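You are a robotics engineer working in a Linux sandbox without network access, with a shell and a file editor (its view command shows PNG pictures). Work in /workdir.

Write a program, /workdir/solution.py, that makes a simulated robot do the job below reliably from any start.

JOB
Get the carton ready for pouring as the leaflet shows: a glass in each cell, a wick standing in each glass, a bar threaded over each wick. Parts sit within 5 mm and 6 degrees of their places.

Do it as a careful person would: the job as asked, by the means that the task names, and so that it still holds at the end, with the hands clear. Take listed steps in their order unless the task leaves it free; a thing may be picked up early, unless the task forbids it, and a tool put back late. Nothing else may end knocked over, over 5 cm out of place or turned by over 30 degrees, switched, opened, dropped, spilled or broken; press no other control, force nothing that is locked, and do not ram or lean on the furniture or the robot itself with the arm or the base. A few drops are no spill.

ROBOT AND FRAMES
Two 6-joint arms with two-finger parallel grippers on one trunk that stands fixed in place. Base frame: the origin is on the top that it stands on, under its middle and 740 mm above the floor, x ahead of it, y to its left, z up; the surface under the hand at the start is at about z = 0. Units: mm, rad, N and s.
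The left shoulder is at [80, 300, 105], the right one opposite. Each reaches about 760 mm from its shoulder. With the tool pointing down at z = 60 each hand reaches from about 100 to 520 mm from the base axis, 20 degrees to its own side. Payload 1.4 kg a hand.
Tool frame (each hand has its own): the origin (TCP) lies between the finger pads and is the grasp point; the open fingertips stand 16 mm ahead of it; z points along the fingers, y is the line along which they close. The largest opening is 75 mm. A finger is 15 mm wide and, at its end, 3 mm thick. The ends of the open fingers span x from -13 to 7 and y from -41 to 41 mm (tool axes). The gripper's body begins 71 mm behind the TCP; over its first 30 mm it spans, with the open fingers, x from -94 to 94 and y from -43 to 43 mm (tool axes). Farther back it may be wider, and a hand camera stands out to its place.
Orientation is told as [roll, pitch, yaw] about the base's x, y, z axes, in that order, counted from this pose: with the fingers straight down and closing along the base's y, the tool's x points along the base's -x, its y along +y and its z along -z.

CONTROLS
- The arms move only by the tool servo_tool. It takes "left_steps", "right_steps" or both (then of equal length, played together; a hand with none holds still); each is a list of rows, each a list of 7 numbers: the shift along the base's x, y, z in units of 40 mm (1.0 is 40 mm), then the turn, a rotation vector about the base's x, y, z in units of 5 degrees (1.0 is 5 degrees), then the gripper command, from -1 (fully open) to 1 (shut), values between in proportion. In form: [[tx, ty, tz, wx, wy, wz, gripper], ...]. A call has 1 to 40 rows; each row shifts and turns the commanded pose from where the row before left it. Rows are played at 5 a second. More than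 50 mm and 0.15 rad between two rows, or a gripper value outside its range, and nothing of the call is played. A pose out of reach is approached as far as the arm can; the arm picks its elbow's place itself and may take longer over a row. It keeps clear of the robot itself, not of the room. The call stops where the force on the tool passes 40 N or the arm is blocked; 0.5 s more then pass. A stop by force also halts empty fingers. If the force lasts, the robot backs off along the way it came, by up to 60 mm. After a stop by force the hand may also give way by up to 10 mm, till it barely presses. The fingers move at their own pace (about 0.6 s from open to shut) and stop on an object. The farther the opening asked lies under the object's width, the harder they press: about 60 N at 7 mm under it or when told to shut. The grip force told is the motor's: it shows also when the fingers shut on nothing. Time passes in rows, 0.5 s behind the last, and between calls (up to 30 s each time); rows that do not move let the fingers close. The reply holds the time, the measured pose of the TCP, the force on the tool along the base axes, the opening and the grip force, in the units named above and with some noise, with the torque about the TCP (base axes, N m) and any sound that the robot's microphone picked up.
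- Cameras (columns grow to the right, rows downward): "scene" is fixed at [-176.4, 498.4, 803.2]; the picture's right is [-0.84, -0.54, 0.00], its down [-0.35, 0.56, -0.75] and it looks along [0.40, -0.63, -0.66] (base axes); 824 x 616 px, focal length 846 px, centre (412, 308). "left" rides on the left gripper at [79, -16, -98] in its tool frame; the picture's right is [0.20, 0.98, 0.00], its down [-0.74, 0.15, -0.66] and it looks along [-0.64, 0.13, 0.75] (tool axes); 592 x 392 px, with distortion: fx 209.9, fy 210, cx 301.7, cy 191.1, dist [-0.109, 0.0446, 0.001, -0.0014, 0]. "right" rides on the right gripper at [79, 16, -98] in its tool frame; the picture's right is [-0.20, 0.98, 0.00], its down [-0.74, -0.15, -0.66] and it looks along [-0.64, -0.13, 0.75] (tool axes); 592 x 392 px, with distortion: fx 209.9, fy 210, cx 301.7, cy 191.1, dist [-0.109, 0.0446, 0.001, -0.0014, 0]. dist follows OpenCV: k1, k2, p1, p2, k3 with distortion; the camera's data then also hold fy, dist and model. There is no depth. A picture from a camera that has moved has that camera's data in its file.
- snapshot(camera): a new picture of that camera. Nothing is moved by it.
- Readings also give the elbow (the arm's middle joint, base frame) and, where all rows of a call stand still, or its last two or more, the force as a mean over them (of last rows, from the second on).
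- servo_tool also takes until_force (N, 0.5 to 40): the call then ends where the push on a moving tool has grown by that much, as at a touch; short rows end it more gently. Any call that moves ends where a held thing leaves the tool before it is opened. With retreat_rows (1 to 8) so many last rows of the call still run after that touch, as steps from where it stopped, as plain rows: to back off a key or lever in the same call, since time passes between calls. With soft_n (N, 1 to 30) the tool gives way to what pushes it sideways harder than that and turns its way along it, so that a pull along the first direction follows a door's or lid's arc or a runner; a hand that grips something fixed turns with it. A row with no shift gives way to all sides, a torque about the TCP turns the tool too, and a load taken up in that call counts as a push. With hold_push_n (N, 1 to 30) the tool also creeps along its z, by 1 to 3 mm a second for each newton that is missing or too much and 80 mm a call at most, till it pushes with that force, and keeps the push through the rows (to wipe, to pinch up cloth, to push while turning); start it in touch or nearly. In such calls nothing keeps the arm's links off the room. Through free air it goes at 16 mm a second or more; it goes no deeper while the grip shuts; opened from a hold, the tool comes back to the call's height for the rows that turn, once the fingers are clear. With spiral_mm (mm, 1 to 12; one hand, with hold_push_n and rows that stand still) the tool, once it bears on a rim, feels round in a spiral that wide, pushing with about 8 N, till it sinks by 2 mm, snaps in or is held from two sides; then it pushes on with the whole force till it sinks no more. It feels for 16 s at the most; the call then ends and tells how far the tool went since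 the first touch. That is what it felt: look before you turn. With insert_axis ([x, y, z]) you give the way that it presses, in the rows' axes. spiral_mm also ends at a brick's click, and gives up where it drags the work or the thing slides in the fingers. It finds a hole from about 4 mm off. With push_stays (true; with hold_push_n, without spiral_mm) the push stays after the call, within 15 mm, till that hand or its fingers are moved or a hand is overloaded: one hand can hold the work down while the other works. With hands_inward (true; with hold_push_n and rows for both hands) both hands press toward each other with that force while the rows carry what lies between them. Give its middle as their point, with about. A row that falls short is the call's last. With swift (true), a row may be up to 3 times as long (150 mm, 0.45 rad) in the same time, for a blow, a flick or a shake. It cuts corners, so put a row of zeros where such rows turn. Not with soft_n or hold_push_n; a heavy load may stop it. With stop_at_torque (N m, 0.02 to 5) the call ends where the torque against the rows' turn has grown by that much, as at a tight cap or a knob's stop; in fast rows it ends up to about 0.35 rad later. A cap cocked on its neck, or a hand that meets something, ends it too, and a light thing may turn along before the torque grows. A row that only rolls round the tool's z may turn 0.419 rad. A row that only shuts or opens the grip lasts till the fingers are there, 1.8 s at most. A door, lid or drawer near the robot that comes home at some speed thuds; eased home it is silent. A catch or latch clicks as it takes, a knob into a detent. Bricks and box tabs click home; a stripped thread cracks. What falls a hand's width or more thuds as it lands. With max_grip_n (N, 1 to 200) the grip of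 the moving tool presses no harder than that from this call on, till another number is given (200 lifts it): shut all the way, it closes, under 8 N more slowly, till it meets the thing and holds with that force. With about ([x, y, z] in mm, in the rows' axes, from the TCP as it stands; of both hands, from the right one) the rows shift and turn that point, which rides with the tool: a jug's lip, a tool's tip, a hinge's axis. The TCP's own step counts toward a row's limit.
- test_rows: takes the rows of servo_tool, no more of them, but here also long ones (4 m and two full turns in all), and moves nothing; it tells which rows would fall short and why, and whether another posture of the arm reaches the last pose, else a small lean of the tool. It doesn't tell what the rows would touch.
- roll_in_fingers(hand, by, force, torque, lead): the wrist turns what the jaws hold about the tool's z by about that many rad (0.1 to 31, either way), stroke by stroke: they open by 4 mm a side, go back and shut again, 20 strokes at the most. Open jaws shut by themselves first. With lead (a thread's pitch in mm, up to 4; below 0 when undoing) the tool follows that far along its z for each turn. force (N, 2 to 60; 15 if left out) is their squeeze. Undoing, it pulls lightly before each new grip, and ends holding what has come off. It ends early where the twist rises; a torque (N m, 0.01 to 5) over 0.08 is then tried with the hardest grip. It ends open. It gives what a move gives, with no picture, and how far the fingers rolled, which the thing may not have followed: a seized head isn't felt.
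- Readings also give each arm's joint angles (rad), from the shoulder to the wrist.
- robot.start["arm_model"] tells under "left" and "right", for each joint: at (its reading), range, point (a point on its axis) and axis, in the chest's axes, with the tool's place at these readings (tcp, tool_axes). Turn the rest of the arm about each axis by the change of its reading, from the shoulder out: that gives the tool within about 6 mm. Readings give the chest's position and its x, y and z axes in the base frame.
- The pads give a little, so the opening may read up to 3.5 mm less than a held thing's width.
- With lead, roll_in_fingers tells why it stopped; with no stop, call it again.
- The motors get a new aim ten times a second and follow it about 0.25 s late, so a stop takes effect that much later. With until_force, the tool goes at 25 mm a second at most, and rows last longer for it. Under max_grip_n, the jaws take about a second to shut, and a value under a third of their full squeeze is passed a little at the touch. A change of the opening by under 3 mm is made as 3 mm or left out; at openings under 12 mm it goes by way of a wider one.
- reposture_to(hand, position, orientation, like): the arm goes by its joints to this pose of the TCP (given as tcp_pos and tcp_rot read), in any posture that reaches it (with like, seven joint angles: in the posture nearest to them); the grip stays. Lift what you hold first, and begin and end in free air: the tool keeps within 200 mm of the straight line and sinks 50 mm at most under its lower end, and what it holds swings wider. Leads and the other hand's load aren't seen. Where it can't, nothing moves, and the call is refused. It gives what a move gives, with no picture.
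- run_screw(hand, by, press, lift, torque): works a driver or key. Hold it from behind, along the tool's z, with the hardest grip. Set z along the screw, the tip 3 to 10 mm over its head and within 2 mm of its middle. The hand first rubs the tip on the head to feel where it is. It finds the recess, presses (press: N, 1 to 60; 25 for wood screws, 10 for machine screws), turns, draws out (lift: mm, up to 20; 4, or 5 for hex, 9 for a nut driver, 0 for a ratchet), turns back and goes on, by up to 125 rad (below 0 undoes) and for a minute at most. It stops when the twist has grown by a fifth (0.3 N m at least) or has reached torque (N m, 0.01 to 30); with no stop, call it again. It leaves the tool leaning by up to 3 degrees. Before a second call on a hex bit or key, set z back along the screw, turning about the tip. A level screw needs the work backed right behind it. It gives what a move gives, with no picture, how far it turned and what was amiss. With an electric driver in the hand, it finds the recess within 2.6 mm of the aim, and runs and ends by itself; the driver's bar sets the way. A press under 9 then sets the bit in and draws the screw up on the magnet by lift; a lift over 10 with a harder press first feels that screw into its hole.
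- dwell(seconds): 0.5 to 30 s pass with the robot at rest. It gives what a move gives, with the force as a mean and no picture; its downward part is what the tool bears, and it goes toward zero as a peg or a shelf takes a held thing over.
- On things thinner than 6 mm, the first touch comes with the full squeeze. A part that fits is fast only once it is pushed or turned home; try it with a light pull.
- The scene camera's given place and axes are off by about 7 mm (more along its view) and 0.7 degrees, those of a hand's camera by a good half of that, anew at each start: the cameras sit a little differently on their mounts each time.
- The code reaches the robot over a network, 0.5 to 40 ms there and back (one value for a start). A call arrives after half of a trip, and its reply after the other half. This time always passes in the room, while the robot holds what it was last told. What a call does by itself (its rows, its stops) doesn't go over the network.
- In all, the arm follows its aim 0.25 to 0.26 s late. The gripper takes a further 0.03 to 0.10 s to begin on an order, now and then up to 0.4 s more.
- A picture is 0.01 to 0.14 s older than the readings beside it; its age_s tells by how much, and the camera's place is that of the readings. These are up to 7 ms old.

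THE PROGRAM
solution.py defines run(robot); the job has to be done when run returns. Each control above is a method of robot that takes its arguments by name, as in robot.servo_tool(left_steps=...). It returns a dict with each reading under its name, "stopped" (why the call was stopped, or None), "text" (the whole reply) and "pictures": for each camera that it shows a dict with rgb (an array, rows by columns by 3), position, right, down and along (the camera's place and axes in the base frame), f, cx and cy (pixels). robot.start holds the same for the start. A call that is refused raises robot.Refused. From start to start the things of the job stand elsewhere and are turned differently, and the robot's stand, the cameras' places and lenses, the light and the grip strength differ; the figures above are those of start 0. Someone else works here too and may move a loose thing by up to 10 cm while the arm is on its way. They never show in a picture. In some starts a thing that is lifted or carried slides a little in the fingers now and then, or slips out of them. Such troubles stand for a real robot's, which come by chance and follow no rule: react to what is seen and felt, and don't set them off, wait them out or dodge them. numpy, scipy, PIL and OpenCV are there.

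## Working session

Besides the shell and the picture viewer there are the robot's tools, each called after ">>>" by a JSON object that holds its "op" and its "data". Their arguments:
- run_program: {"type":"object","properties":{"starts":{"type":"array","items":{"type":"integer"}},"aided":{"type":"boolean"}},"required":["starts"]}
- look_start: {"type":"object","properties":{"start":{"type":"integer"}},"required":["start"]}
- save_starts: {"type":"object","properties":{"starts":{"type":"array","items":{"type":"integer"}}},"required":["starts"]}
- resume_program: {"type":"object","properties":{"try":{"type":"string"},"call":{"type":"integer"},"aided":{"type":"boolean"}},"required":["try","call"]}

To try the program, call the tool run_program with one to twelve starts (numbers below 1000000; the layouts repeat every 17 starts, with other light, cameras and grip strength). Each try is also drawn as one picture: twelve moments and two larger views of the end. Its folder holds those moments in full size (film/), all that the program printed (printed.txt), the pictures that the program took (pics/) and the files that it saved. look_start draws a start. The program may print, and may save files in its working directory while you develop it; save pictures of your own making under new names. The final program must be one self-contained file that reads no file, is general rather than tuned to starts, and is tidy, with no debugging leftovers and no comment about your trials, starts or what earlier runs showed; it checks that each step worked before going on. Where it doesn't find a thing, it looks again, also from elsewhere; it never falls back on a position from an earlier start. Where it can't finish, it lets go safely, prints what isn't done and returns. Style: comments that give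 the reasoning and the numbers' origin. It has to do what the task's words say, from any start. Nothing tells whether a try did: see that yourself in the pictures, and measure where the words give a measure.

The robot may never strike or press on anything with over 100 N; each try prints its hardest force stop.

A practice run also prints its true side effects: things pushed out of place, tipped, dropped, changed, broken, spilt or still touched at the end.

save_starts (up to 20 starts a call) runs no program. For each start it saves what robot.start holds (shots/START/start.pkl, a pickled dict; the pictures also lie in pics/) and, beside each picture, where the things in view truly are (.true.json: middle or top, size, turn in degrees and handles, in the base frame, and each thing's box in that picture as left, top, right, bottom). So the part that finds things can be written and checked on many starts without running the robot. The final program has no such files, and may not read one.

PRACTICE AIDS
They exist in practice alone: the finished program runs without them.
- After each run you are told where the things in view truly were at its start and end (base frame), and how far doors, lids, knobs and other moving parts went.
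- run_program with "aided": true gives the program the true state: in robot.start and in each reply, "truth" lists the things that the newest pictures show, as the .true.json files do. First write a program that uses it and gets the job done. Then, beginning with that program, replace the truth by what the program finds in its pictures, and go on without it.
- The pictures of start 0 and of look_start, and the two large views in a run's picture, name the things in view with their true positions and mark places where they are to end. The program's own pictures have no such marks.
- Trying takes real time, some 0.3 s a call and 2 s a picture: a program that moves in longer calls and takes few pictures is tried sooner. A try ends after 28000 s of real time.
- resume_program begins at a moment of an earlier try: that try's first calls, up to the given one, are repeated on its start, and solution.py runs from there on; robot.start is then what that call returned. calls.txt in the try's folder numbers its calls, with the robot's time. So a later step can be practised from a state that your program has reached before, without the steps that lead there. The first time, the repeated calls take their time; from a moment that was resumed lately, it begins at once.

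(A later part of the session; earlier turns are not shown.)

```bash
cd /workdir; ls; ls dev; wc -l src/*.py; cat src/10_base.py src/20_view.py
```

```text
__pycache__
dev
pics
runs
shots
solution.py
src
start0
an1.py
an2.py
arm0.py
base0.py
build.sh
c1.py
c2.py
cache.py
cam.py
cap.py
d2.py
dry.py
e1.py
e2.py
e3.py
ed.py
f1.py
f2.py
g1.py
g2.py
g3.py
g4.py
g5.py
g6.py
g7.py
g8.py
kin.py
l1.py
l2.py
load.py
mkviews.py
mont.py
p1.py
p2.py
r1.py
r2.py
r3.py
relog.py
src_012
src_013
t1.py
t2.py
t3.py
t4.py
t5.py
t6.py
t7.py
t8.py
t9.py
tb.py
tb0.py
tb1.py
tb2.py
tb3.py
tb4.py
trk0.py
tv.py
v1.py
wrap.py
x1.py
x2.py
  150 src/10_base.py
  247 src/20_view.py
  101 src/30_board.py
  465 src/40_arm.py
  350 src/50_parts.py
  201 src/60_room.py
  350 src/70_job.py
 1864 total
"""Gets the carton ready for pouring: four glasses, then four wicks, then four bars.

The arms read several millimetres and degrees off, while a bar's hole clears its wick by only
2 mm.  So the hand cameras do the measuring: every picture is located against the edges of the
work board and the carton, and these fixes keep an error model of each arm up to date.  Each part
is then measured where it lies, once more in the fingers, and again where it was put.

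Lengths are in mm and angles in rad.  Places are told in the board's frame: the origin is on the
table under the board's middle, x points to the leaflet, y away from the rack of bars, z up.
"""

import itertools

import cv2
import numpy as np
from scipy.spatial.transform import Rotation

# ------------------------------------------------------------------------------------------------
# Geometry.  A frame is a 4 x 4 matrix; a step is a shift and a rotation vector in outer axes.
# All helpers also take stacks of them.
# ------------------------------------------------------------------------------------------------

X, Y, Z = np.eye(3)


class Trouble(Exception):
    """A step did not work out; the text tells why."""


def turn(vector):
    vector = np.asarray(vector, float)
    return Rotation.from_rotvec(vector.reshape(-1, 3)).as_matrix().reshape(vector.shape + (3,))


def turn_vector(matrix):
    return Rotation.from_matrix(matrix.reshape(-1, 3, 3)).as_rotvec().reshape(matrix.shape[:-1])


def frame_of(rotation=np.eye(3), place=(0, 0, 0)):
    rotation, place = np.asarray(rotation, float), np.asarray(place, float)
    frame = np.zeros(np.broadcast_shapes(rotation.shape[:-2], place.shape[:-1]) + (4, 4))
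    frame[..., :3, :3], frame[..., :3, 3], frame[..., 3, 3] = rotation, place, 1
    return frame


def axes_frame(axes, place):
    """The frame with these three rounded axes, made square again."""
    return frame_of(turn(turn_vector(np.array(axes, float).T)), place)


def spun(angle, place=(0, 0, 0)):
    return frame_of(turn(np.multiply.outer(angle, Z)), place)


def shifted(frame, shift):
    return frame_of(frame[..., :3, :3], frame[..., :3, 3] + shift)


def stepped(frame, step):
    return frame_of(turn(step[..., 3:]) @ frame[..., :3, :3], frame[..., :3, 3] + step[..., :3])


def step_between(start, end):
    spin = turn_vector(end[..., :3, :3] @ np.swapaxes(start[..., :3, :3], -1, -2))
    return np.concatenate([end[..., :3, 3] - start[..., :3, 3], spin], -1)


def carried(frame, points):
    """Points given in a frame, told in the outer one."""
    return points @ np.swapaxes(frame[..., :3, :3], -1, -2) + frame[..., None, :3, 3]


def inverse(frame):
    return np.linalg.inv(frame)


def length(vectors):
    return np.linalg.norm(vectors, axis=-1)


def unit(vectors):
    return vectors / (length(vectors)[..., None] + 1e-12)


def grid(*ranges):
    return np.stack(np.meshgrid(*ranges, indexing="ij"), -1).reshape(-1, len(ranges)).astype(float)


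def ring(radius, z, count):
    angle = np.arange(count) * 2 * np.pi / count
    return np.stack([radius * np.cos(angle), radius * np.sin(angle), z + 0 * angle], -1)


def tilt_of(frame):
    return np.arccos(np.clip(frame[..., 2, 2], -1, 1))


def heading_of(frame):
    return np.arctan2(frame[..., 1, 0], frame[..., 0, 0])


class Solid:
    """A box with these half sizes, or a cone (half height, lower and upper radius) along z.

    A cone with a wall thickness is a tube.
    """

    def __init__(self, frame, size, cone=False, wall=np.inf):
        self.frame, self.size, self.cone, self.wall = frame, np.array(size, float), cone, wall

    @classmethod
    def between(cls, low, high):
        return cls(frame_of(place=np.add(low, high) / 2), np.subtract(high, low) / 2)

    @property
    def corners(self):
        halves = [self.size[1:].max()] * 2 + [self.size[0]] if self.cone else self.size
        return carried(self.frame, grid(*np.outer(halves, [-1, 1])))

    def distance(self, points):
        local = (points - self.frame[:3, 3]) @ self.frame[:3, :3]
        if self.cone:
            half, lower, upper = self.size
            outside = np.hypot(local[..., 0], local[..., 1]) - np.interp(local[..., 2], [-half, half], [lower, upper])
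            beyond = np.stack([np.maximum(outside, -outside - self.wall), np.abs(local[..., 2]) - half], -1)
        else:
            beyond = np.abs(local) - self.size
        return length(np.maximum(beyond, 0)) + np.minimum(beyond.max(-1), 0)

    def hides(self, eye, points):
        """Which of the points lie behind this solid (a cone counts as a cylinder)."""
        start = (eye - self.frame[:3, 3]) @ self.frame[:3, :3]
        ray = (points - eye) @ self.frame[:3, :3] + 1e-9
        if self.cone:
            half, radius = self.size[0], self.size[1:].max()
            flat = (ray[..., :2] ** 2).sum(-1)
            middle = -(ray[..., :2] @ start[:2]) / flat
            spread = np.sqrt(np.maximum(middle ** 2 - (start[:2] @ start[:2] - radius ** 2) / flat, 0))
            one = np.stack([middle - spread, (-half - start[2]) / ray[..., 2]], -1)
            other = np.stack([middle + spread, (half - start[2]) / ray[..., 2]], -1)
        else:
            one, other = (-self.size - start) / ray, (self.size - start) / ray
        enters, leaves = np.minimum(one, other).max(-1), np.maximum(one, other).min(-1)
        hidden = (enters < leaves) & (enters < 0.997) & (leaves > 0)
        if np.isfinite(self.wall):
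            # One can look into a tube by its end.
            hidden &= (one[..., 0] > enters - 1e-9) | (other[..., 0] < np.minimum(leaves + 1e-9, 1))
        return hidden


# ------------------------------------------------------------------------------------------------
# Pictures, and fitting known outlines to them
# ------------------------------------------------------------------------------------------------

class Edges:
    """Points on edges, with the edge's direction and the side on which the channel is higher.

    In the channel "colour" any change counts.  With ridge, the points lie on a thin line that is
    higher than both of its sides.  A soft edge is known only to so many mm.
    """

    def __init__(self, points, along, high, channel="warm", ridge=False, soft=0):
        self.points = np.asarray(points, float)
        self.along = np.broadcast_to(along, self.points.shape)
        self.high = np.broadcast_to(high, self.points.shape)
        self.kind = self.channel, self.ridge, self.soft = channel, ridge, soft

    @classmethod
    def line(cls, start, end, high, spacing, trim=2.5, **kind):
        start, end = np.array(start, float), np.array(end, float)
        span = length(end - start)
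        places = np.linspace(trim, span - trim, max(2, int(span / spacing)))
        return cls(start + np.outer(places, unit(end - start)), unit(end - start), high, **kind)

    @classmethod
    def loop(cls, corners, inward, spacing, **kind):
        """A level polygon, given anticlockwise; inward is 1 if its inside is higher, else -1."""
        corners = np.array(corners, float)
        return cls.join([cls.line(a, b, inward * np.cross(Z, unit(b - a)), spacing, **kind)
                         for a, b in zip(corners, np.roll(corners, -1, 0))])

    @classmethod
    def join(cls, parts):
        return cls(*(np.concatenate([getattr(part, name) for part in parts])
                     for name in ("points", "along", "high")), *parts[0].kind)

    def placed(self, frame):
        rotation = frame[:3, :3].T
        return Edges(carried(frame, self.points), self.along @ rotation, self.high @ rotation, *self.kind)

    def only(self, keep):
        return Edges(self.points[keep], self.along[keep], self.high[keep], *self.kind)


def rectangle(x0, x1, y0, y1, z):
    return [(x0, y0, z), (x1, y0, z), (x1, y1, z), (x0, y1, z)]


class View:
    """One picture with its camera's frame; `covered` marks the pixels of the camera's own hand."""

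    def __init__(self, picture, frame):
        self.rgb = np.asarray(picture["rgb"])
        self.focal = np.array([picture["f"], picture.get("fy", picture["f"])])
        self.centre = np.array([picture["cx"], picture["cy"]])
        self.distortion = np.asarray(picture.get("dist", np.zeros(5)), float)
        self.frame = frame
        self.covered = np.zeros(self.rgb.shape[:2], np.uint8)
        self.channels = {}

    @property
    def eye(self):
        return self.frame[:3, 3]

    def pixels(self, local):
        """Where points given in the camera's own axes appear; those behind it land far outside."""
        depth = np.maximum(local[..., 2], 1e-3)
        x, y = np.clip(local[..., 0] / depth, -4, 4), np.clip(local[..., 1] / depth, -4, 4)
        x = np.where(local[..., 2] < 10, 4, x)
        k1, k2, p1, p2, k3 = self.distortion
        r2 = x * x + y * y
        gain = 1 + r2 * (k1 + r2 * (k2 + r2 * k3))
        bent = [x * gain + 2 * p1 * x * y + p2 * (r2 + 2 * x * x),
                y * gain + p1 * (r2 + 2 * y * y) + 2 * p2 * x * y]
        return np.stack(bent, -1) * self.focal + self.centre

    def detail(self, points):
        """Pixels per mm at these points."""
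        return self.focal[0] / length(points - self.eye)

    def project(self, points):
        return self.pixels((points - self.eye) @ self.frame[:3, :3])

    def sample(self, image, pixels):
        """Bilinear samples of an image, or of the channel with that name."""
        image = self.channels[image] if isinstance(image, str) else image
        count = pixels.size // 2
        # cv2.remap wants a map of under 32767 columns and rows.
        flat = np.zeros((count // 1024 + 1, 1024, 2), np.float32)
        flat.reshape(-1, 2)[:count] = pixels.reshape(-1, 2)
        values = cv2.remap(image, flat, None, cv2.INTER_LINEAR, borderMode=cv2.BORDER_REPLICATE)
        return values.reshape((-1,) + image.shape[2:])[:count].reshape(pixels.shape[:-1] + image.shape[2:])

    def shows(self, pixels, margin=3):
        height, width = self.covered.shape
        inside = ((pixels >= margin) & (pixels <= [width - 1 - margin, height - 1 - margin])).all(-1)
        return inside & (self.sample(self.covered, pixels) == 0)

    def cover(self, points, margin):
        """Marks the convex outline of these points, widened by so many pixels, as hidden."""
        pixels = np.clip(self.project(points), -2000, 2000)
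        outline = cv2.convexHull(np.round(pixels).astype(np.int32))
        cv2.fillConvexPoly(self.covered, outline, 1)
        if margin:
            cv2.polylines(self.covered, [outline], True, 1, 2 * margin)

    def balance(self, grey):
        """Makes the channels, with colours told as multiples of the board's dark grey.

        That takes out exposure and colour cast.  Edges are sought in linear light (gamma 2.2),
        in which the lens's blur does not shift them.
        """
        self.grey = grey
        red, green, blue = np.moveaxis(self.rgb / np.asarray(grey, np.float32), -1, 0).astype(np.float32)
        total = red + green + blue + 0.3
        wood, teal = (cv2.GaussianBlur(1.5 * excess / total, (0, 0), 0.8) for excess in (red - blue, green - red))

        # Highlights streak a glass; closing the gaps leaves only its outline.
        body = cv2.morphologyEx(teal, cv2.MORPH_CLOSE, cv2.getStructuringElement(cv2.MORPH_ELLIPSE, (7, 7)))

        def thin(image, size):
            return cv2.morphologyEx(image, cv2.MORPH_TOPHAT, np.ones((size, size), np.uint8))

        def likeness(image, low, high, blur):
            return cv2.GaussianBlur(np.clip((image - low) / (high - low), 0, 1), (0, 0), blur)

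        self.channels = {
            "warm": (red ** 2.2 - blue ** 2.2) / 2.2,
            "light": ((red + green + blue) / 3) ** 2.2 / 2.2,
            "colour": np.dstack([red, green, blue]) ** 2.2 / 2.2,
            "grey": (red + green + blue) / 3,
            "blue": blue,
            "pale": blue ** 2.2 / 2.2,
            "wood": wood,
            "teal": 4 * np.clip(body, -0.02, 0.07),
            # From 0 to 1, how much a pixel looks like each thing.  Glass reads 0.1 to 0.2 in teal and
            # its rim 0.3 to 0.8 over its sides in blue; a wick reads 1 over its sides; a bar reads 2
            # to 2.5 in green, the table 1.5; paper reads 2.5 in blue.
            "glass": likeness(body, 0.02, 0.08, 1),
            "rim": likeness(thin(blue, 5), 0.12, 0.4, 1) * likeness(teal, -0.04, 0.02, 1),
            "wick": likeness(cv2.dilate(thin(np.minimum(red, 2 * blue - red), 9), None), 0.3, 0.7, 0.7),
            "bar": likeness(np.minimum(green, 12 * wood), 1.4, 2, 1),
            "paper": likeness(blue, 1.4, 2, 1),
        }

    def measure(self, edges, reach, solids=()):
        """Seeks each visible edge point up to `reach` pixels to either side.

        Returns the points, how many pixels the edge moves per mm that they move, how many pixels
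        off it was found, a weight from 0 (no edge there) to 1, and whether it is soft.  For a
        soft edge a "pixel" is as wide as its doubt.
        """
        pixels = self.project(edges.points)
        seen = self.shows(pixels, 4)
        for solid in solids:
            seen &= ~solid.hides(self.eye, edges.points)
        edges, pixels = edges.only(seen), pixels[seen]
        slope = (self.project(edges.points[:, None] + 0.1 * np.eye(3)) - pixels[:, None]) / 0.1
        along = unit(np.einsum("ni,nij->nj", edges.along, slope))
        across = along[:, ::-1] * [-1, 1]
        across *= np.where(np.einsum("ni,nij,nj->n", edges.high, slope, across) < 0, -1, 1)[:, None]
        slope = np.einsum("nij,nj->ni", slope, across)
        coarse = np.hypot(1, edges.soft * length(slope))[:, None]
        offsets = np.arange(-reach - 2, reach + 2.01, 0.5)
        spots = (pixels[:, None, None] + offsets[:, None, None] * (coarse * across)[:, None, None]
                 + np.array([-1.2, 0, 1.2])[:, None] * along[:, None, None])
        profile = self.sample(edges.channel, spots).mean(2)
        if edges.ridge:
            # The bright side of a mere step must not pass for a ridge.
            left, right = profile[:, :-8], profile[:, 8:]
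            response = profile[:, 4:-4] - (left + right) / 2 - 0.4 * np.abs(left - right)
        else:
            response = profile[:, 6:-2] - profile[:, 2:-6]
        rising = np.ones(response.shape[:2])
        if response.ndim == 3:
            rising, response = np.sign(response.sum(2)), length(response) / np.sqrt(3)
        offsets = offsets[4:-4]
        best = np.argmax(response * (1 - 0.3 * (offsets / reach) ** 2), 1)
        inner = np.clip(best, 1, len(offsets) - 2)
        before, peak, after = (response[np.arange(len(best)), inner + k] for k in (-1, 0, 1))
        vertex = 0.5 * (before - after) / np.minimum(before - 2 * peak + after, -1e-6)
        # A bright side blooms by about 0.2 px.  The grain makes steps of up to 0.06.
        found = offsets[inner] + 0.5 * np.clip(vertex, -1, 1) + (0 if edges.ridge else 0.2 * rising[np.arange(len(best)), best])
        weight = np.clip((peak - 0.06) / 0.2, 0, 1) * (best == inner)
        return edges.points, slope / coarse, found, weight, np.full(len(found), edges.soft > 0)


# Neighbouring edge points err alike (bevels, shading), so each counts as 0.6 px off, about three
# times their scatter.
EDGE_ERROR = 0.6


class Fit:
    """The frame that brings outlines and pictures together, kept near an expected frame.

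    `observe(frame, reach)` gives a list of View.measure results; `spread` is the covariance of
    the step from the expected frame.  With camera, the frame is the viewer's and the edges stand
    still.  `share` is the part of the visible outline that was found in its place.
    """

    def __init__(self, observe, expected, spread, reaches, start=None, camera=False):
        self.frame = expected if start is None else start
        prior = np.linalg.inv(spread)
        for reach in reaches:
            points, slope, found, strength, soft = map(np.concatenate, zip(*observe(self.frame, reach)))
            effect = np.hstack([slope, np.cross(points - self.frame[:3, 3], slope)]) * (-1 if camera else 1)
            pull = prior @ step_between(self.frame, expected)
            step = np.zeros(6)
            for scale in np.maximum(reach / np.array([1, 1.7, 3, 5]), 0.6):
                weight = strength / (1 + ((found - effect @ step) / scale) ** 2) ** 2 / EDGE_ERROR ** 2
                self.information = effect.T @ (weight[:, None] * effect)
                step = np.linalg.solve(self.information + prior, effect.T @ (weight * found) + pull)
            self.frame = stepped(self.frame, step)
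        rest = found - effect @ step
        there = (np.abs(rest) < 1) & (strength > 0.2)
        self.count = there.sum()
        self.share = max(there[~soft].sum() / max((~soft).sum(), 10), 0.8 * there[soft].sum() / max(soft.sum(), 16))
        self.merit = np.sum(np.minimum(2 * strength, 1) / (1 + (rest / 0.7) ** 2)) / max(len(rest), 10)
        self.spread = np.linalg.inv(self.information + prior)
        # What the pictures say by themselves; the weak extra term keeps unseen directions still.
        self.scatter = np.linalg.inv(self.information + np.diag([1e-3] * 3 + [10] * 3))
        self.unbiased = stepped(self.frame, self.scatter @ effect.T @ (weight * rest))


def spread_of(shift, spin, rotation=np.eye(3), lever=np.zeros(3)):
    """The covariance of a step with these standard deviations along and about the given axes.

    The lever leads from the point about which it turns to the frame that makes the step.
    """
    effect = np.kron(np.eye(2), rotation)
    effect[:3, 3:] = np.cross(rotation.T, lever).T
    deviations = np.concatenate([np.broadcast_to(shift, 3), np.broadcast_to(spin, 3)])
    return effect @ np.diag(deviations ** 2.0) @ effect.T


def climb(score, spread, rounds=6, count=300):
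    """The step that scores best, by drawing steps and narrowing in on the best tenth of them."""
    chance = np.random.default_rng(0)
    prior, middle = np.linalg.inv(spread), np.zeros(len(spread))
    for _ in range(rounds):
        steps = chance.multivariate_normal(middle, spread, count, method="cholesky")
        merit = score(steps) - 0.5 * np.einsum("ni,ij,nj->n", steps, prior, steps)
        best = steps[np.argsort(-merit)[:count // 10]]
        middle, spread = best.mean(0), np.cov(best.T) + 0.15 * spread
    return middle
```

```bash
cd /workdir; cat src/50_parts.py
```

```text
# ------------------------------------------------------------------------------------------------
# The loose parts.  A part's frame is at its middle, with z along a glass or wick and x along a bar.
# ------------------------------------------------------------------------------------------------

def evidence(views, channel, points):
    """The mean of a channel at these points over the views that show them; near views count more."""
    total = weight = 0
    for view in views:
        pixels = view.project(points)
        counts = view.shows(pixels) * np.minimum(view.detail(points) / 0.7, 1) ** 3
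        total, weight = total + counts * view.sample(channel, pixels), weight + counts
    return total / (weight + 0.1)


def ground(points):
    """The height of the board or the table under these points."""
    return BOARD_TOP * (np.abs(points[..., :2]) < BOARD.size[:2]).all(-1)


def headings(count, span=2 * np.pi):
    return turn(np.outer(np.arange(count) * span / count, Z))


def grips_on(spins, heights, tilts, pinches):
    """Frames of the tool in a part's frame, and a cost of each.

    The fingers close across the part's z axis at these heights, with the given point of the tool
    on that axis.  They point down that axis but for the tilt (degrees, away from the camera).
    The first of the pinches is the best one.
    """
    options = grid(spins, heights, np.radians(tilts), range(len(pinches)))
    tools = (spun(options[:, 0], np.outer(options[:, 1], Z)) @ frame_of(turn(np.outer(-options[:, 2], Y)) @ TOOL_DOWN)
             @ frame_of(place=-np.array(pinches, float)[options[:, 3].astype(int)]))
    return tools, 2 * np.abs(options[:, 2] - 0.1) + 4 * options[:, 3]


GOOD_MERIT = 0.75; NSTART = 5; REACHES = (6, 4, 2, 2); MARGIN = 0.1


class Part:
    """What the kinds of parts have in common.  Each kind gives:

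    SHAPE   its solids, as (z of the middle, sizes, cone)
    HULL    points on its outside
    MARKS   (channel, points, weight): how it looks, for a search; the first points are its core
    RESTS   (turns, height of the middle): how it can lie on a level surface
    STEP    the spacing of the search's grid
    TWINS   the turns after which it looks the same
    """

    def __init__(self, frame):
        self.frame = frame
        self.spread = self.resting(3, 0.1)          # how well that frame is known
        self.share = self.merit = 0
        self.corrections = 0                        # how often it was set right in its cell
        self.doubtful = False                       # held, but not seen in the fingers

    def __str__(self):
        return type(self).__name__.lower()

    @property
    def place(self):
        return self.frame[:3, 3]

    @property
    def upright(self):
        return tilt_of(self.frame) < 0.6

    @property
    def top(self):
        return carried(self.frame, self.HULL)[:, 2].max()

    @property
    def opening(self):
        return self.OPENING if self.cell is None else self.RELEASE

    def spins(self):
        """The turns about a round part's axis at which the fingers can close level."""
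        if self.upright:
            return np.arange(24) * np.pi / 12
        return np.arctan2(self.frame[2, 1], self.frame[2, 0]) + np.array([0, np.pi])

    @property
    def solids(self):
        return [Solid(self.frame @ frame_of(place=z * Z), *shape) for z, *shape in self.SHAPE]

    @classmethod
    def score(cls, views, frames):
        return sum(weight * evidence(views, channel, carried(frames, points)).mean(-1)
                   for channel, points, weight in cls.MARKS)

    @classmethod
    def levels(cls, spots):
        """The height at which a part rests over each of these spots."""
        return np.where((np.abs(spots[:, :2]) < CARTON.size[:2]).all(1), cls.SEAT, ground(spots))

    @classmethod
    def home(cls, cell):
        return np.array([0, cell, cls.SEAT + cls.RESTS[0][1]])

    @property
    def cell(self):
        """The cell (its y) that the part takes up, well placed or not; None if it is elsewhere."""
        cell = min(CELLS, key=lambda y: abs(y - self.place[1]))
        inside = (np.abs(self.place - self.home(cell)) < (self.REACH, 28, 22)).all()
        return cell if inside else None

    @property
    def askew(self):
        return length(turn_vector(self.frame[:3, :3] @ self.TWINS)).min()

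    @property
    def fault(self):
        """How far the part is from its place, in multiples of the 5 mm and 6 degrees allowed."""
        if self.cell is None:
            return np.inf
        return max(length(self.place - self.home(self.cell)) / 5, self.askew / np.radians(6))

    @classmethod
    def search(cls, views, low, high, solids, known, count):
        """Up to `count` parts of this kind, besides the known ones, that rest between two corners."""
        spots = grid(np.arange(low[0], high[0], cls.STEP), np.arange(low[1], high[1], cls.STEP), [0])
        frames = []
        for turns, height in cls.RESTS:
            middles = spots + np.outer(cls.levels(spots) + height, Z)
            core = evidence(views, cls.MARKS[0][0], middles)
            for solid in [solid for solid in solids if solid is not CARTON] + [s for part in known for s in part.solids]:
                core[solid.distance(middles) < 1] = 0
            frames.append(frame_of(turns, middles[np.argsort(-core)[:min(1000, (core > 0.4).sum())], None]))
        frames = np.concatenate([each.reshape(-1, 4, 4) for each in frames])
        if not len(frames):
            return []
        scores = np.concatenate([cls.score(views, some) for some in np.array_split(frames, len(frames) // 2000 + 1)])
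        found = []
        for _ in range(8 + 4 * count):
            if scores.max() < 0.25 or len(found) > count:
                break
            part = cls(frames[np.argmax(scores)])
            alike = frames[:, :3, 2] @ part.frame[:3, 2] > 0.8
            scores[alike & (length(frames[:, :3, 3] - part.place) < 3 * cls.STEP)] = 0
            part.polish(views, part.resting(cls.STEP, 0.15))
            if part.fit(views, part.resting(3, 0.1), solids, least=cls.SHARE) and not any(map(part.overlaps, known)):
                part.merit = part.share * cls.score(views, part.frame)
                rivals = [other for other in found if part.overlaps(other)]
                if all(part.merit > other.merit for other in rivals):
                    found = [other for other in found if other not in rivals] + [part]
                scores[length(frames[:, :3, 3] - part.place) < cls.APART] = 0
        return sorted((part for part in found if part.merit > 0.16), key=lambda part: -part.merit)[:count]

    def overlaps(self, other):
        own, others = (carried(part.frame, part.MARKS[0][1]) for part in (self, other))
        return type(other) is type(self) and (length(own[:, None] - others).min(1) < self.APART / 2 + 2).mean() > 0.3

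    def resting(self, shift, spin):
        """The covariance of this part's step if it only slides and turns on what bears it."""
        return spread_of((shift, shift, 0.15), (0.003, 0.003, spin)) + spread_of(0, (0, 0, self.ROLL), self.frame[:3, :3])

    def polish(self, views, spread):
        near = sorted(views, key=lambda view: length(view.eye - self.place) + 1e3 * ~view.shows(view.project(self.place)))
        self.frame = stepped(self.frame, climb(lambda steps: 150 * self.score(near[:5], stepped(self.frame, steps)),
                                               spread, count=200))

    def outline(self, views, solids, frame, reach):
        return [view.measure(edges.placed(frame), reach, solids) for view in views
                for edges in self.edges(carried(inverse(frame), view.eye[None])[0])]

    def fit(self, views, spread, solids, reaches=(4, 3, 2, 2), least=0.5):
        """Fits the part's outline to those of these views that show it well; tells if it is there."""
        views = [view for view in views if self.shown(view, solids) > 0.3]
        views = sorted(views, key=lambda view: length(view.eye - self.place))[:6]
        if not views:
            return False
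        fit = self.refit(views, solids, spread, reaches)
        self.share = fit.share
        if fit.share < least or fit.count < 12:
            return False
        self.frame, self.spread = fit.frame, fit.spread + self.resting(0.3, 0.01)
        return True

    def refit(self, views, solids, spread, reaches=(2, 2, 2), step=np.zeros(6)):
        return Fit(lambda frame, reach: self.outline(views, solids, frame, reach), self.frame, spread, reaches,
                   stepped(self.frame, step))

    def track(self, views, slack, solids, blur=0.3):
        """Updates the part from these views, and tells if it is there.

        Either it has stayed as it was, or it has moved by a step with the covariance `slack`.  An
        outline easily snaps to the wrong edges, so a move is sought from many starts, and is
        believed only if it explains clearly more.
        """
        fit, prior, self.moved = self.refit(views, solids, self.spread), self.spread, False
        self.merits = fit.merit, 0
        if fit.merit < GOOD_MERIT:
            steps = np.random.default_rng(0).multivariate_normal(np.zeros(6), slack, NSTART, method="eigh")
            best = max((self.refit(views, solids, prior + slack, REACHES, step) for step in [np.zeros(6), *steps, *-steps]),
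                       key=lambda fit: fit.merit)
            self.merits = fit.merit, best.merit
            if best.merit > fit.merit + MARGIN:
                fit, prior, self.moved = best, prior + slack, True
        self.share = fit.share
        if fit.share < 0.8 * self.SHARE or fit.count < 10:
            return False
        # Even a perfect fit is off by `blur` mm.  Along a single line of sight only the part's size
        # tells, which is good to 0.7 % of the distance.
        sight = np.concatenate([0.007 * (self.place - views[0].eye), [0, 0, 0]]) / len(views)
        gain = prior @ np.linalg.inv(prior + fit.scatter + spread_of(blur, 0.006) + np.outer(sight, sight))
        self.frame = stepped(self.frame, gain @ step_between(self.frame, fit.unbiased))
        self.spread = prior - gain @ prior
        return True

    def shown(self, view, solids):
        """What share of the part this view has in plain sight, near enough to tell."""
        points = carried(self.frame, self.MARKS[0][1])
        seen = view.shows(view.project(points)) & (view.detail(points) > 0.44)
        for solid in solids:
            seen &= ~solid.hides(view.eye, points)
        return seen.mean()


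def rim_points(angle):
    """The middle of the rim: eight petals, triangulated from some hundred pictures to 0.1 mm."""
    petal = np.abs(np.cos(4 * angle))
    radius = 22.66 + 2.91 * petal
    return np.stack([radius * np.cos(angle), radius * np.sin(angle), 27.5 + 2.8 * petal], -1)


class Glass(Part):
    SHAPE = [(0, (30, 19.7, 26), True, 3), (-27, (3, 19.7, 20.3), True)]
    HULL = np.concatenate([ring(19.7, -30, 8), ring(23, 0, 8), ring(26, 30, 12)])
    ANGLES = (np.arange(48) + 0.5) * np.pi / 24
    RIM = Edges(rim_points(ANGLES), rim_points(ANGLES + 0.01) - rim_points(ANGLES - 0.01), Z, "blue", ridge=True)
    MARKS = [("glass", np.concatenate([ring(14, 24, 6), ring(10, 0, 3), ring(8, -20, 3)]), 0.5),
             ("rim", RIM.points[::2], 0.8)]
    # On its side a glass lies on its wall, which flares by 6 degrees.
    RESTS = [(headings(3, np.pi / 4), 30), (headings(24) @ turn(np.radians(84) * Y), 21.5)]
    STEP, APART, ROLL, SHARE = 5, 36, 0.3, 0.45
    GAPS, OPENING, RELEASE, FORCE = (40, 56), 75, 64, 25
    REACH = 24
    SWING = (0.04, 0.09, 0.06)
    FOOT, LIFT, SEAT = -30 * Z, 48, CELL_FLOOR
    TWINS = headings(8)

    def edges(self, eye):
        """The rim; and where that may be faint, also the outline of the teal body."""
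        # Against a light ground the far rim is no bright line, but the teal ends 0.6 mm beyond it.
        near, rim = unit(eye * [1, 1, 0]), self.RIM
        outward = unit(np.cross(rim.along, eye - rim.points))
        far = Edges(rim.points + 0.6 * outward, rim.along, -outward, "teal", soft=0.6).only(rim.points @ near < -5)
        if length(eye[:2]) < 0.8 * abs(eye[2]):
            return [rim, far]
        # At the sides the teal fades out 3 mm inside the fluted wall, and at the top of the clear 7 mm floor.
        ends = (-25.5, 16), (29, 22.3)
        side = np.cross(Z, near)
        parts = [Edges.line(*(z * Z + s * r * side for z, r in ends), -s * side, 6, 5, channel="teal", soft=2.5)
                 for s in (-1, 1)]
        angles = np.linspace(-0.8, 0.8, 5)
        for z, r in ends:
            outward = np.sign(z * (z - eye[2])) * (np.outer(np.cos(angles), near) + np.outer(np.sin(angles), side))
            parts.append(Edges(z * Z + r * outward, np.cross(Z, outward), -np.sign(z) * Z))
        return [rim, far, Edges.join(parts)]

    def grips(self, slants):
        if self.upright:
            return grips_on(self.spins(), [21], [-15, -5, 5, 15, 25], [(-3, 0, 0)])
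        return grips_on(self.spins(), [12, 19], slants, [(-3, 0, 0), (-3, 0, 4)])


class Wick(Part):
    SHAPE = [(-44, (2, 10, 10), True), (0, (46, 1.5, 1.5), True)]
    HULL = np.concatenate([ring(10, -46, 8), np.outer(np.linspace(-30, 46, 8), Z)])
    ROD = np.outer(np.linspace(-36, 43, 12), Z)
    MARKS = [("wick", ROD, 0.8), ("paper", ring(6, -45, 4), 0.2),
             ("wick", np.concatenate([ring(8, z, 4) for z in (-15, 10, 35)]), -0.4)]
    # On its side a wick rests on the edge of its tab and on its tip.
    RESTS = [(headings(1), 46), (headings(90) @ turn(np.radians(95.5) * Y), 5.7)]
    STEP, APART, ROLL, SHARE = 2.5, 12, 0, 0.62
    GAPS, OPENING, RELEASE, FORCE = (0.6, 4), 36, 26, 12
    REACH = 24
    SWING = (0.01, 0.09, 0.01)
    FOOT, LIFT, SEAT = -46 * Z, 70, CELL_FLOOR + 7
    TWINS = headings(24)

    @property
    def askew(self):
        return tilt_of(self.frame)

    def edges(self, eye):
        side, tab = unit(np.cross(Z, eye) + 1e-9), ring(1, 0, 28)
        flanks = [Edges.line(s * side - 36 * Z, s * side + 46 * Z, -s * side, 5, channel="pale")
                  for s in (-1, 1)]
        tip = Edges(np.outer([-0.2, -0.1, 0.1, 0.2], side) + 46.4 * Z, side, -Z, "pale")
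        return [Edges.join(flanks + [tip, Edges(9.75 * tab - 45.05 * Z, np.cross(Z, tab), -tab, "pale")])]

    def grips(self, slants):
        if self.upright:
            return grips_on(self.spins(), [35], [-5, 5, 15, 25], [(-2, 0, 6)])
        return grips_on(self.spins(), [-20, -5, 10], slants, [(2, 0, 12), (0, 0, 13.5)])


class Bar(Part):
    SHAPE = [(0, (45, 12, 3), False)]
    HULL = grid(np.linspace(-45, 45, 7), [-12, 12], [-3, 3])
    MARKS = [("bar", grid([-38, -24, -10, 10, 24, 38], [-8, 8], [3]), 1),
             ("bar", np.concatenate([grid([-40, -15, 0, 15, 40], [-18, 18], [3]), grid([-51, 51], [-6, 6], [3])]), -0.8)]
    RESTS = [(headings(18, np.pi), 3)]
    STEP, APART, ROLL, SHARE = 4, 20, 0, 0.75
    GAPS, OPENING, RELEASE, FORCE = (20, 27), 46, 31, 18
    REACH = 45
    SWING = (0.02, 0.09, 0.02)
    FOOT, LIFT, SEAT = -3 * Z, 55, CELL_FLOOR + 60
    TWINS = headings(2)
    CORNERS = [(45, -6.5), (45, 6.5), (39.5, 12), (-39.5, 12), (-45, 6.5), (-45, -6.5), (-39.5, -12), (39.5, -12)]
    TOP = Edges.loop(np.column_stack([CORNERS, [3] * 8]), 1, 2.5, trim=1.5, channel="colour")
    HOLE = Edges(ring(3.9, 3, 16), np.cross(Z, ring(1, 0, 16)), ring(1, 0, 16), "light")

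    @classmethod
    def levels(cls, spots):
        between = (np.abs(spots[:, 0]) < 114) & (np.abs(spots[:, 1] + 295) < 30)
        return np.where(between, RAIL_TOP, super().levels(spots))

    def edges(self, eye):
        # Where the side faces the camera, the top's bright face ends at a 0.6 mm bevel.
        facing = ((self.TOP.points - eye) * self.TOP.high).sum(1) / abs(eye[2])
        inset = 0.6 * np.clip(0.3 + facing / 0.4, 0, 1) * (facing > -0.02)
        top = Edges(self.TOP.points + inset[:, None] * self.TOP.high, self.TOP.along, self.TOP.high, "colour")
        # The hole's far wall is as bright as the top.
        lower = Edges(self.TOP.points + 0.3 * self.TOP.high - 5.6 * Z, self.TOP.along, self.TOP.high, "colour")
        return [Edges.join([top, lower.only(facing > 0.3)]), self.HOLE.only(self.HOLE.high @ unit(eye * [1, 1, 0]) > -0.1)]

    def grips(self, slants):
        return grips_on([0, np.pi], [0], [-5, 5, 15, 25], [(-1, 0, 7.5), (0, 0, 13.5)])


KINDS = (Glass, Wick, Bar)


def find_leaflet(views):
    """The leaflet as a solid: a 420 x 297 mm sheet that leans back by 27 degrees, behind the carton."""
    lean = frame_of(turn(np.radians(27) * Y))
    inside, outside = (np.concatenate([grid([0], [-210 - out, 210 + out], np.linspace(15, 120, 8)),
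                                       grid([0], np.linspace(-200, 200, 12), [2 - out])]) for out in (-5, 5))

    def score(frames):
        return sum(sign * evidence(views, "paper", carried(frames @ lean, points)).mean(-1)
                   for sign, points in ((1, inside), (-1, outside)))

    spots = grid(np.arange(150, 280, 4), np.arange(-120, 121, 4), [0])
    frame = frame_of(place=spots[np.argmax(score(frame_of(place=spots)))])
    frame = stepped(frame, climb(lambda steps: 200 * score(stepped(frame, steps)), spread_of((4, 4, 0.01), (1e-4, 1e-4, 0.04))))
    return Solid(frame @ lean @ frame_of(place=(60, 0, 110)), (63, 212, 190))
```

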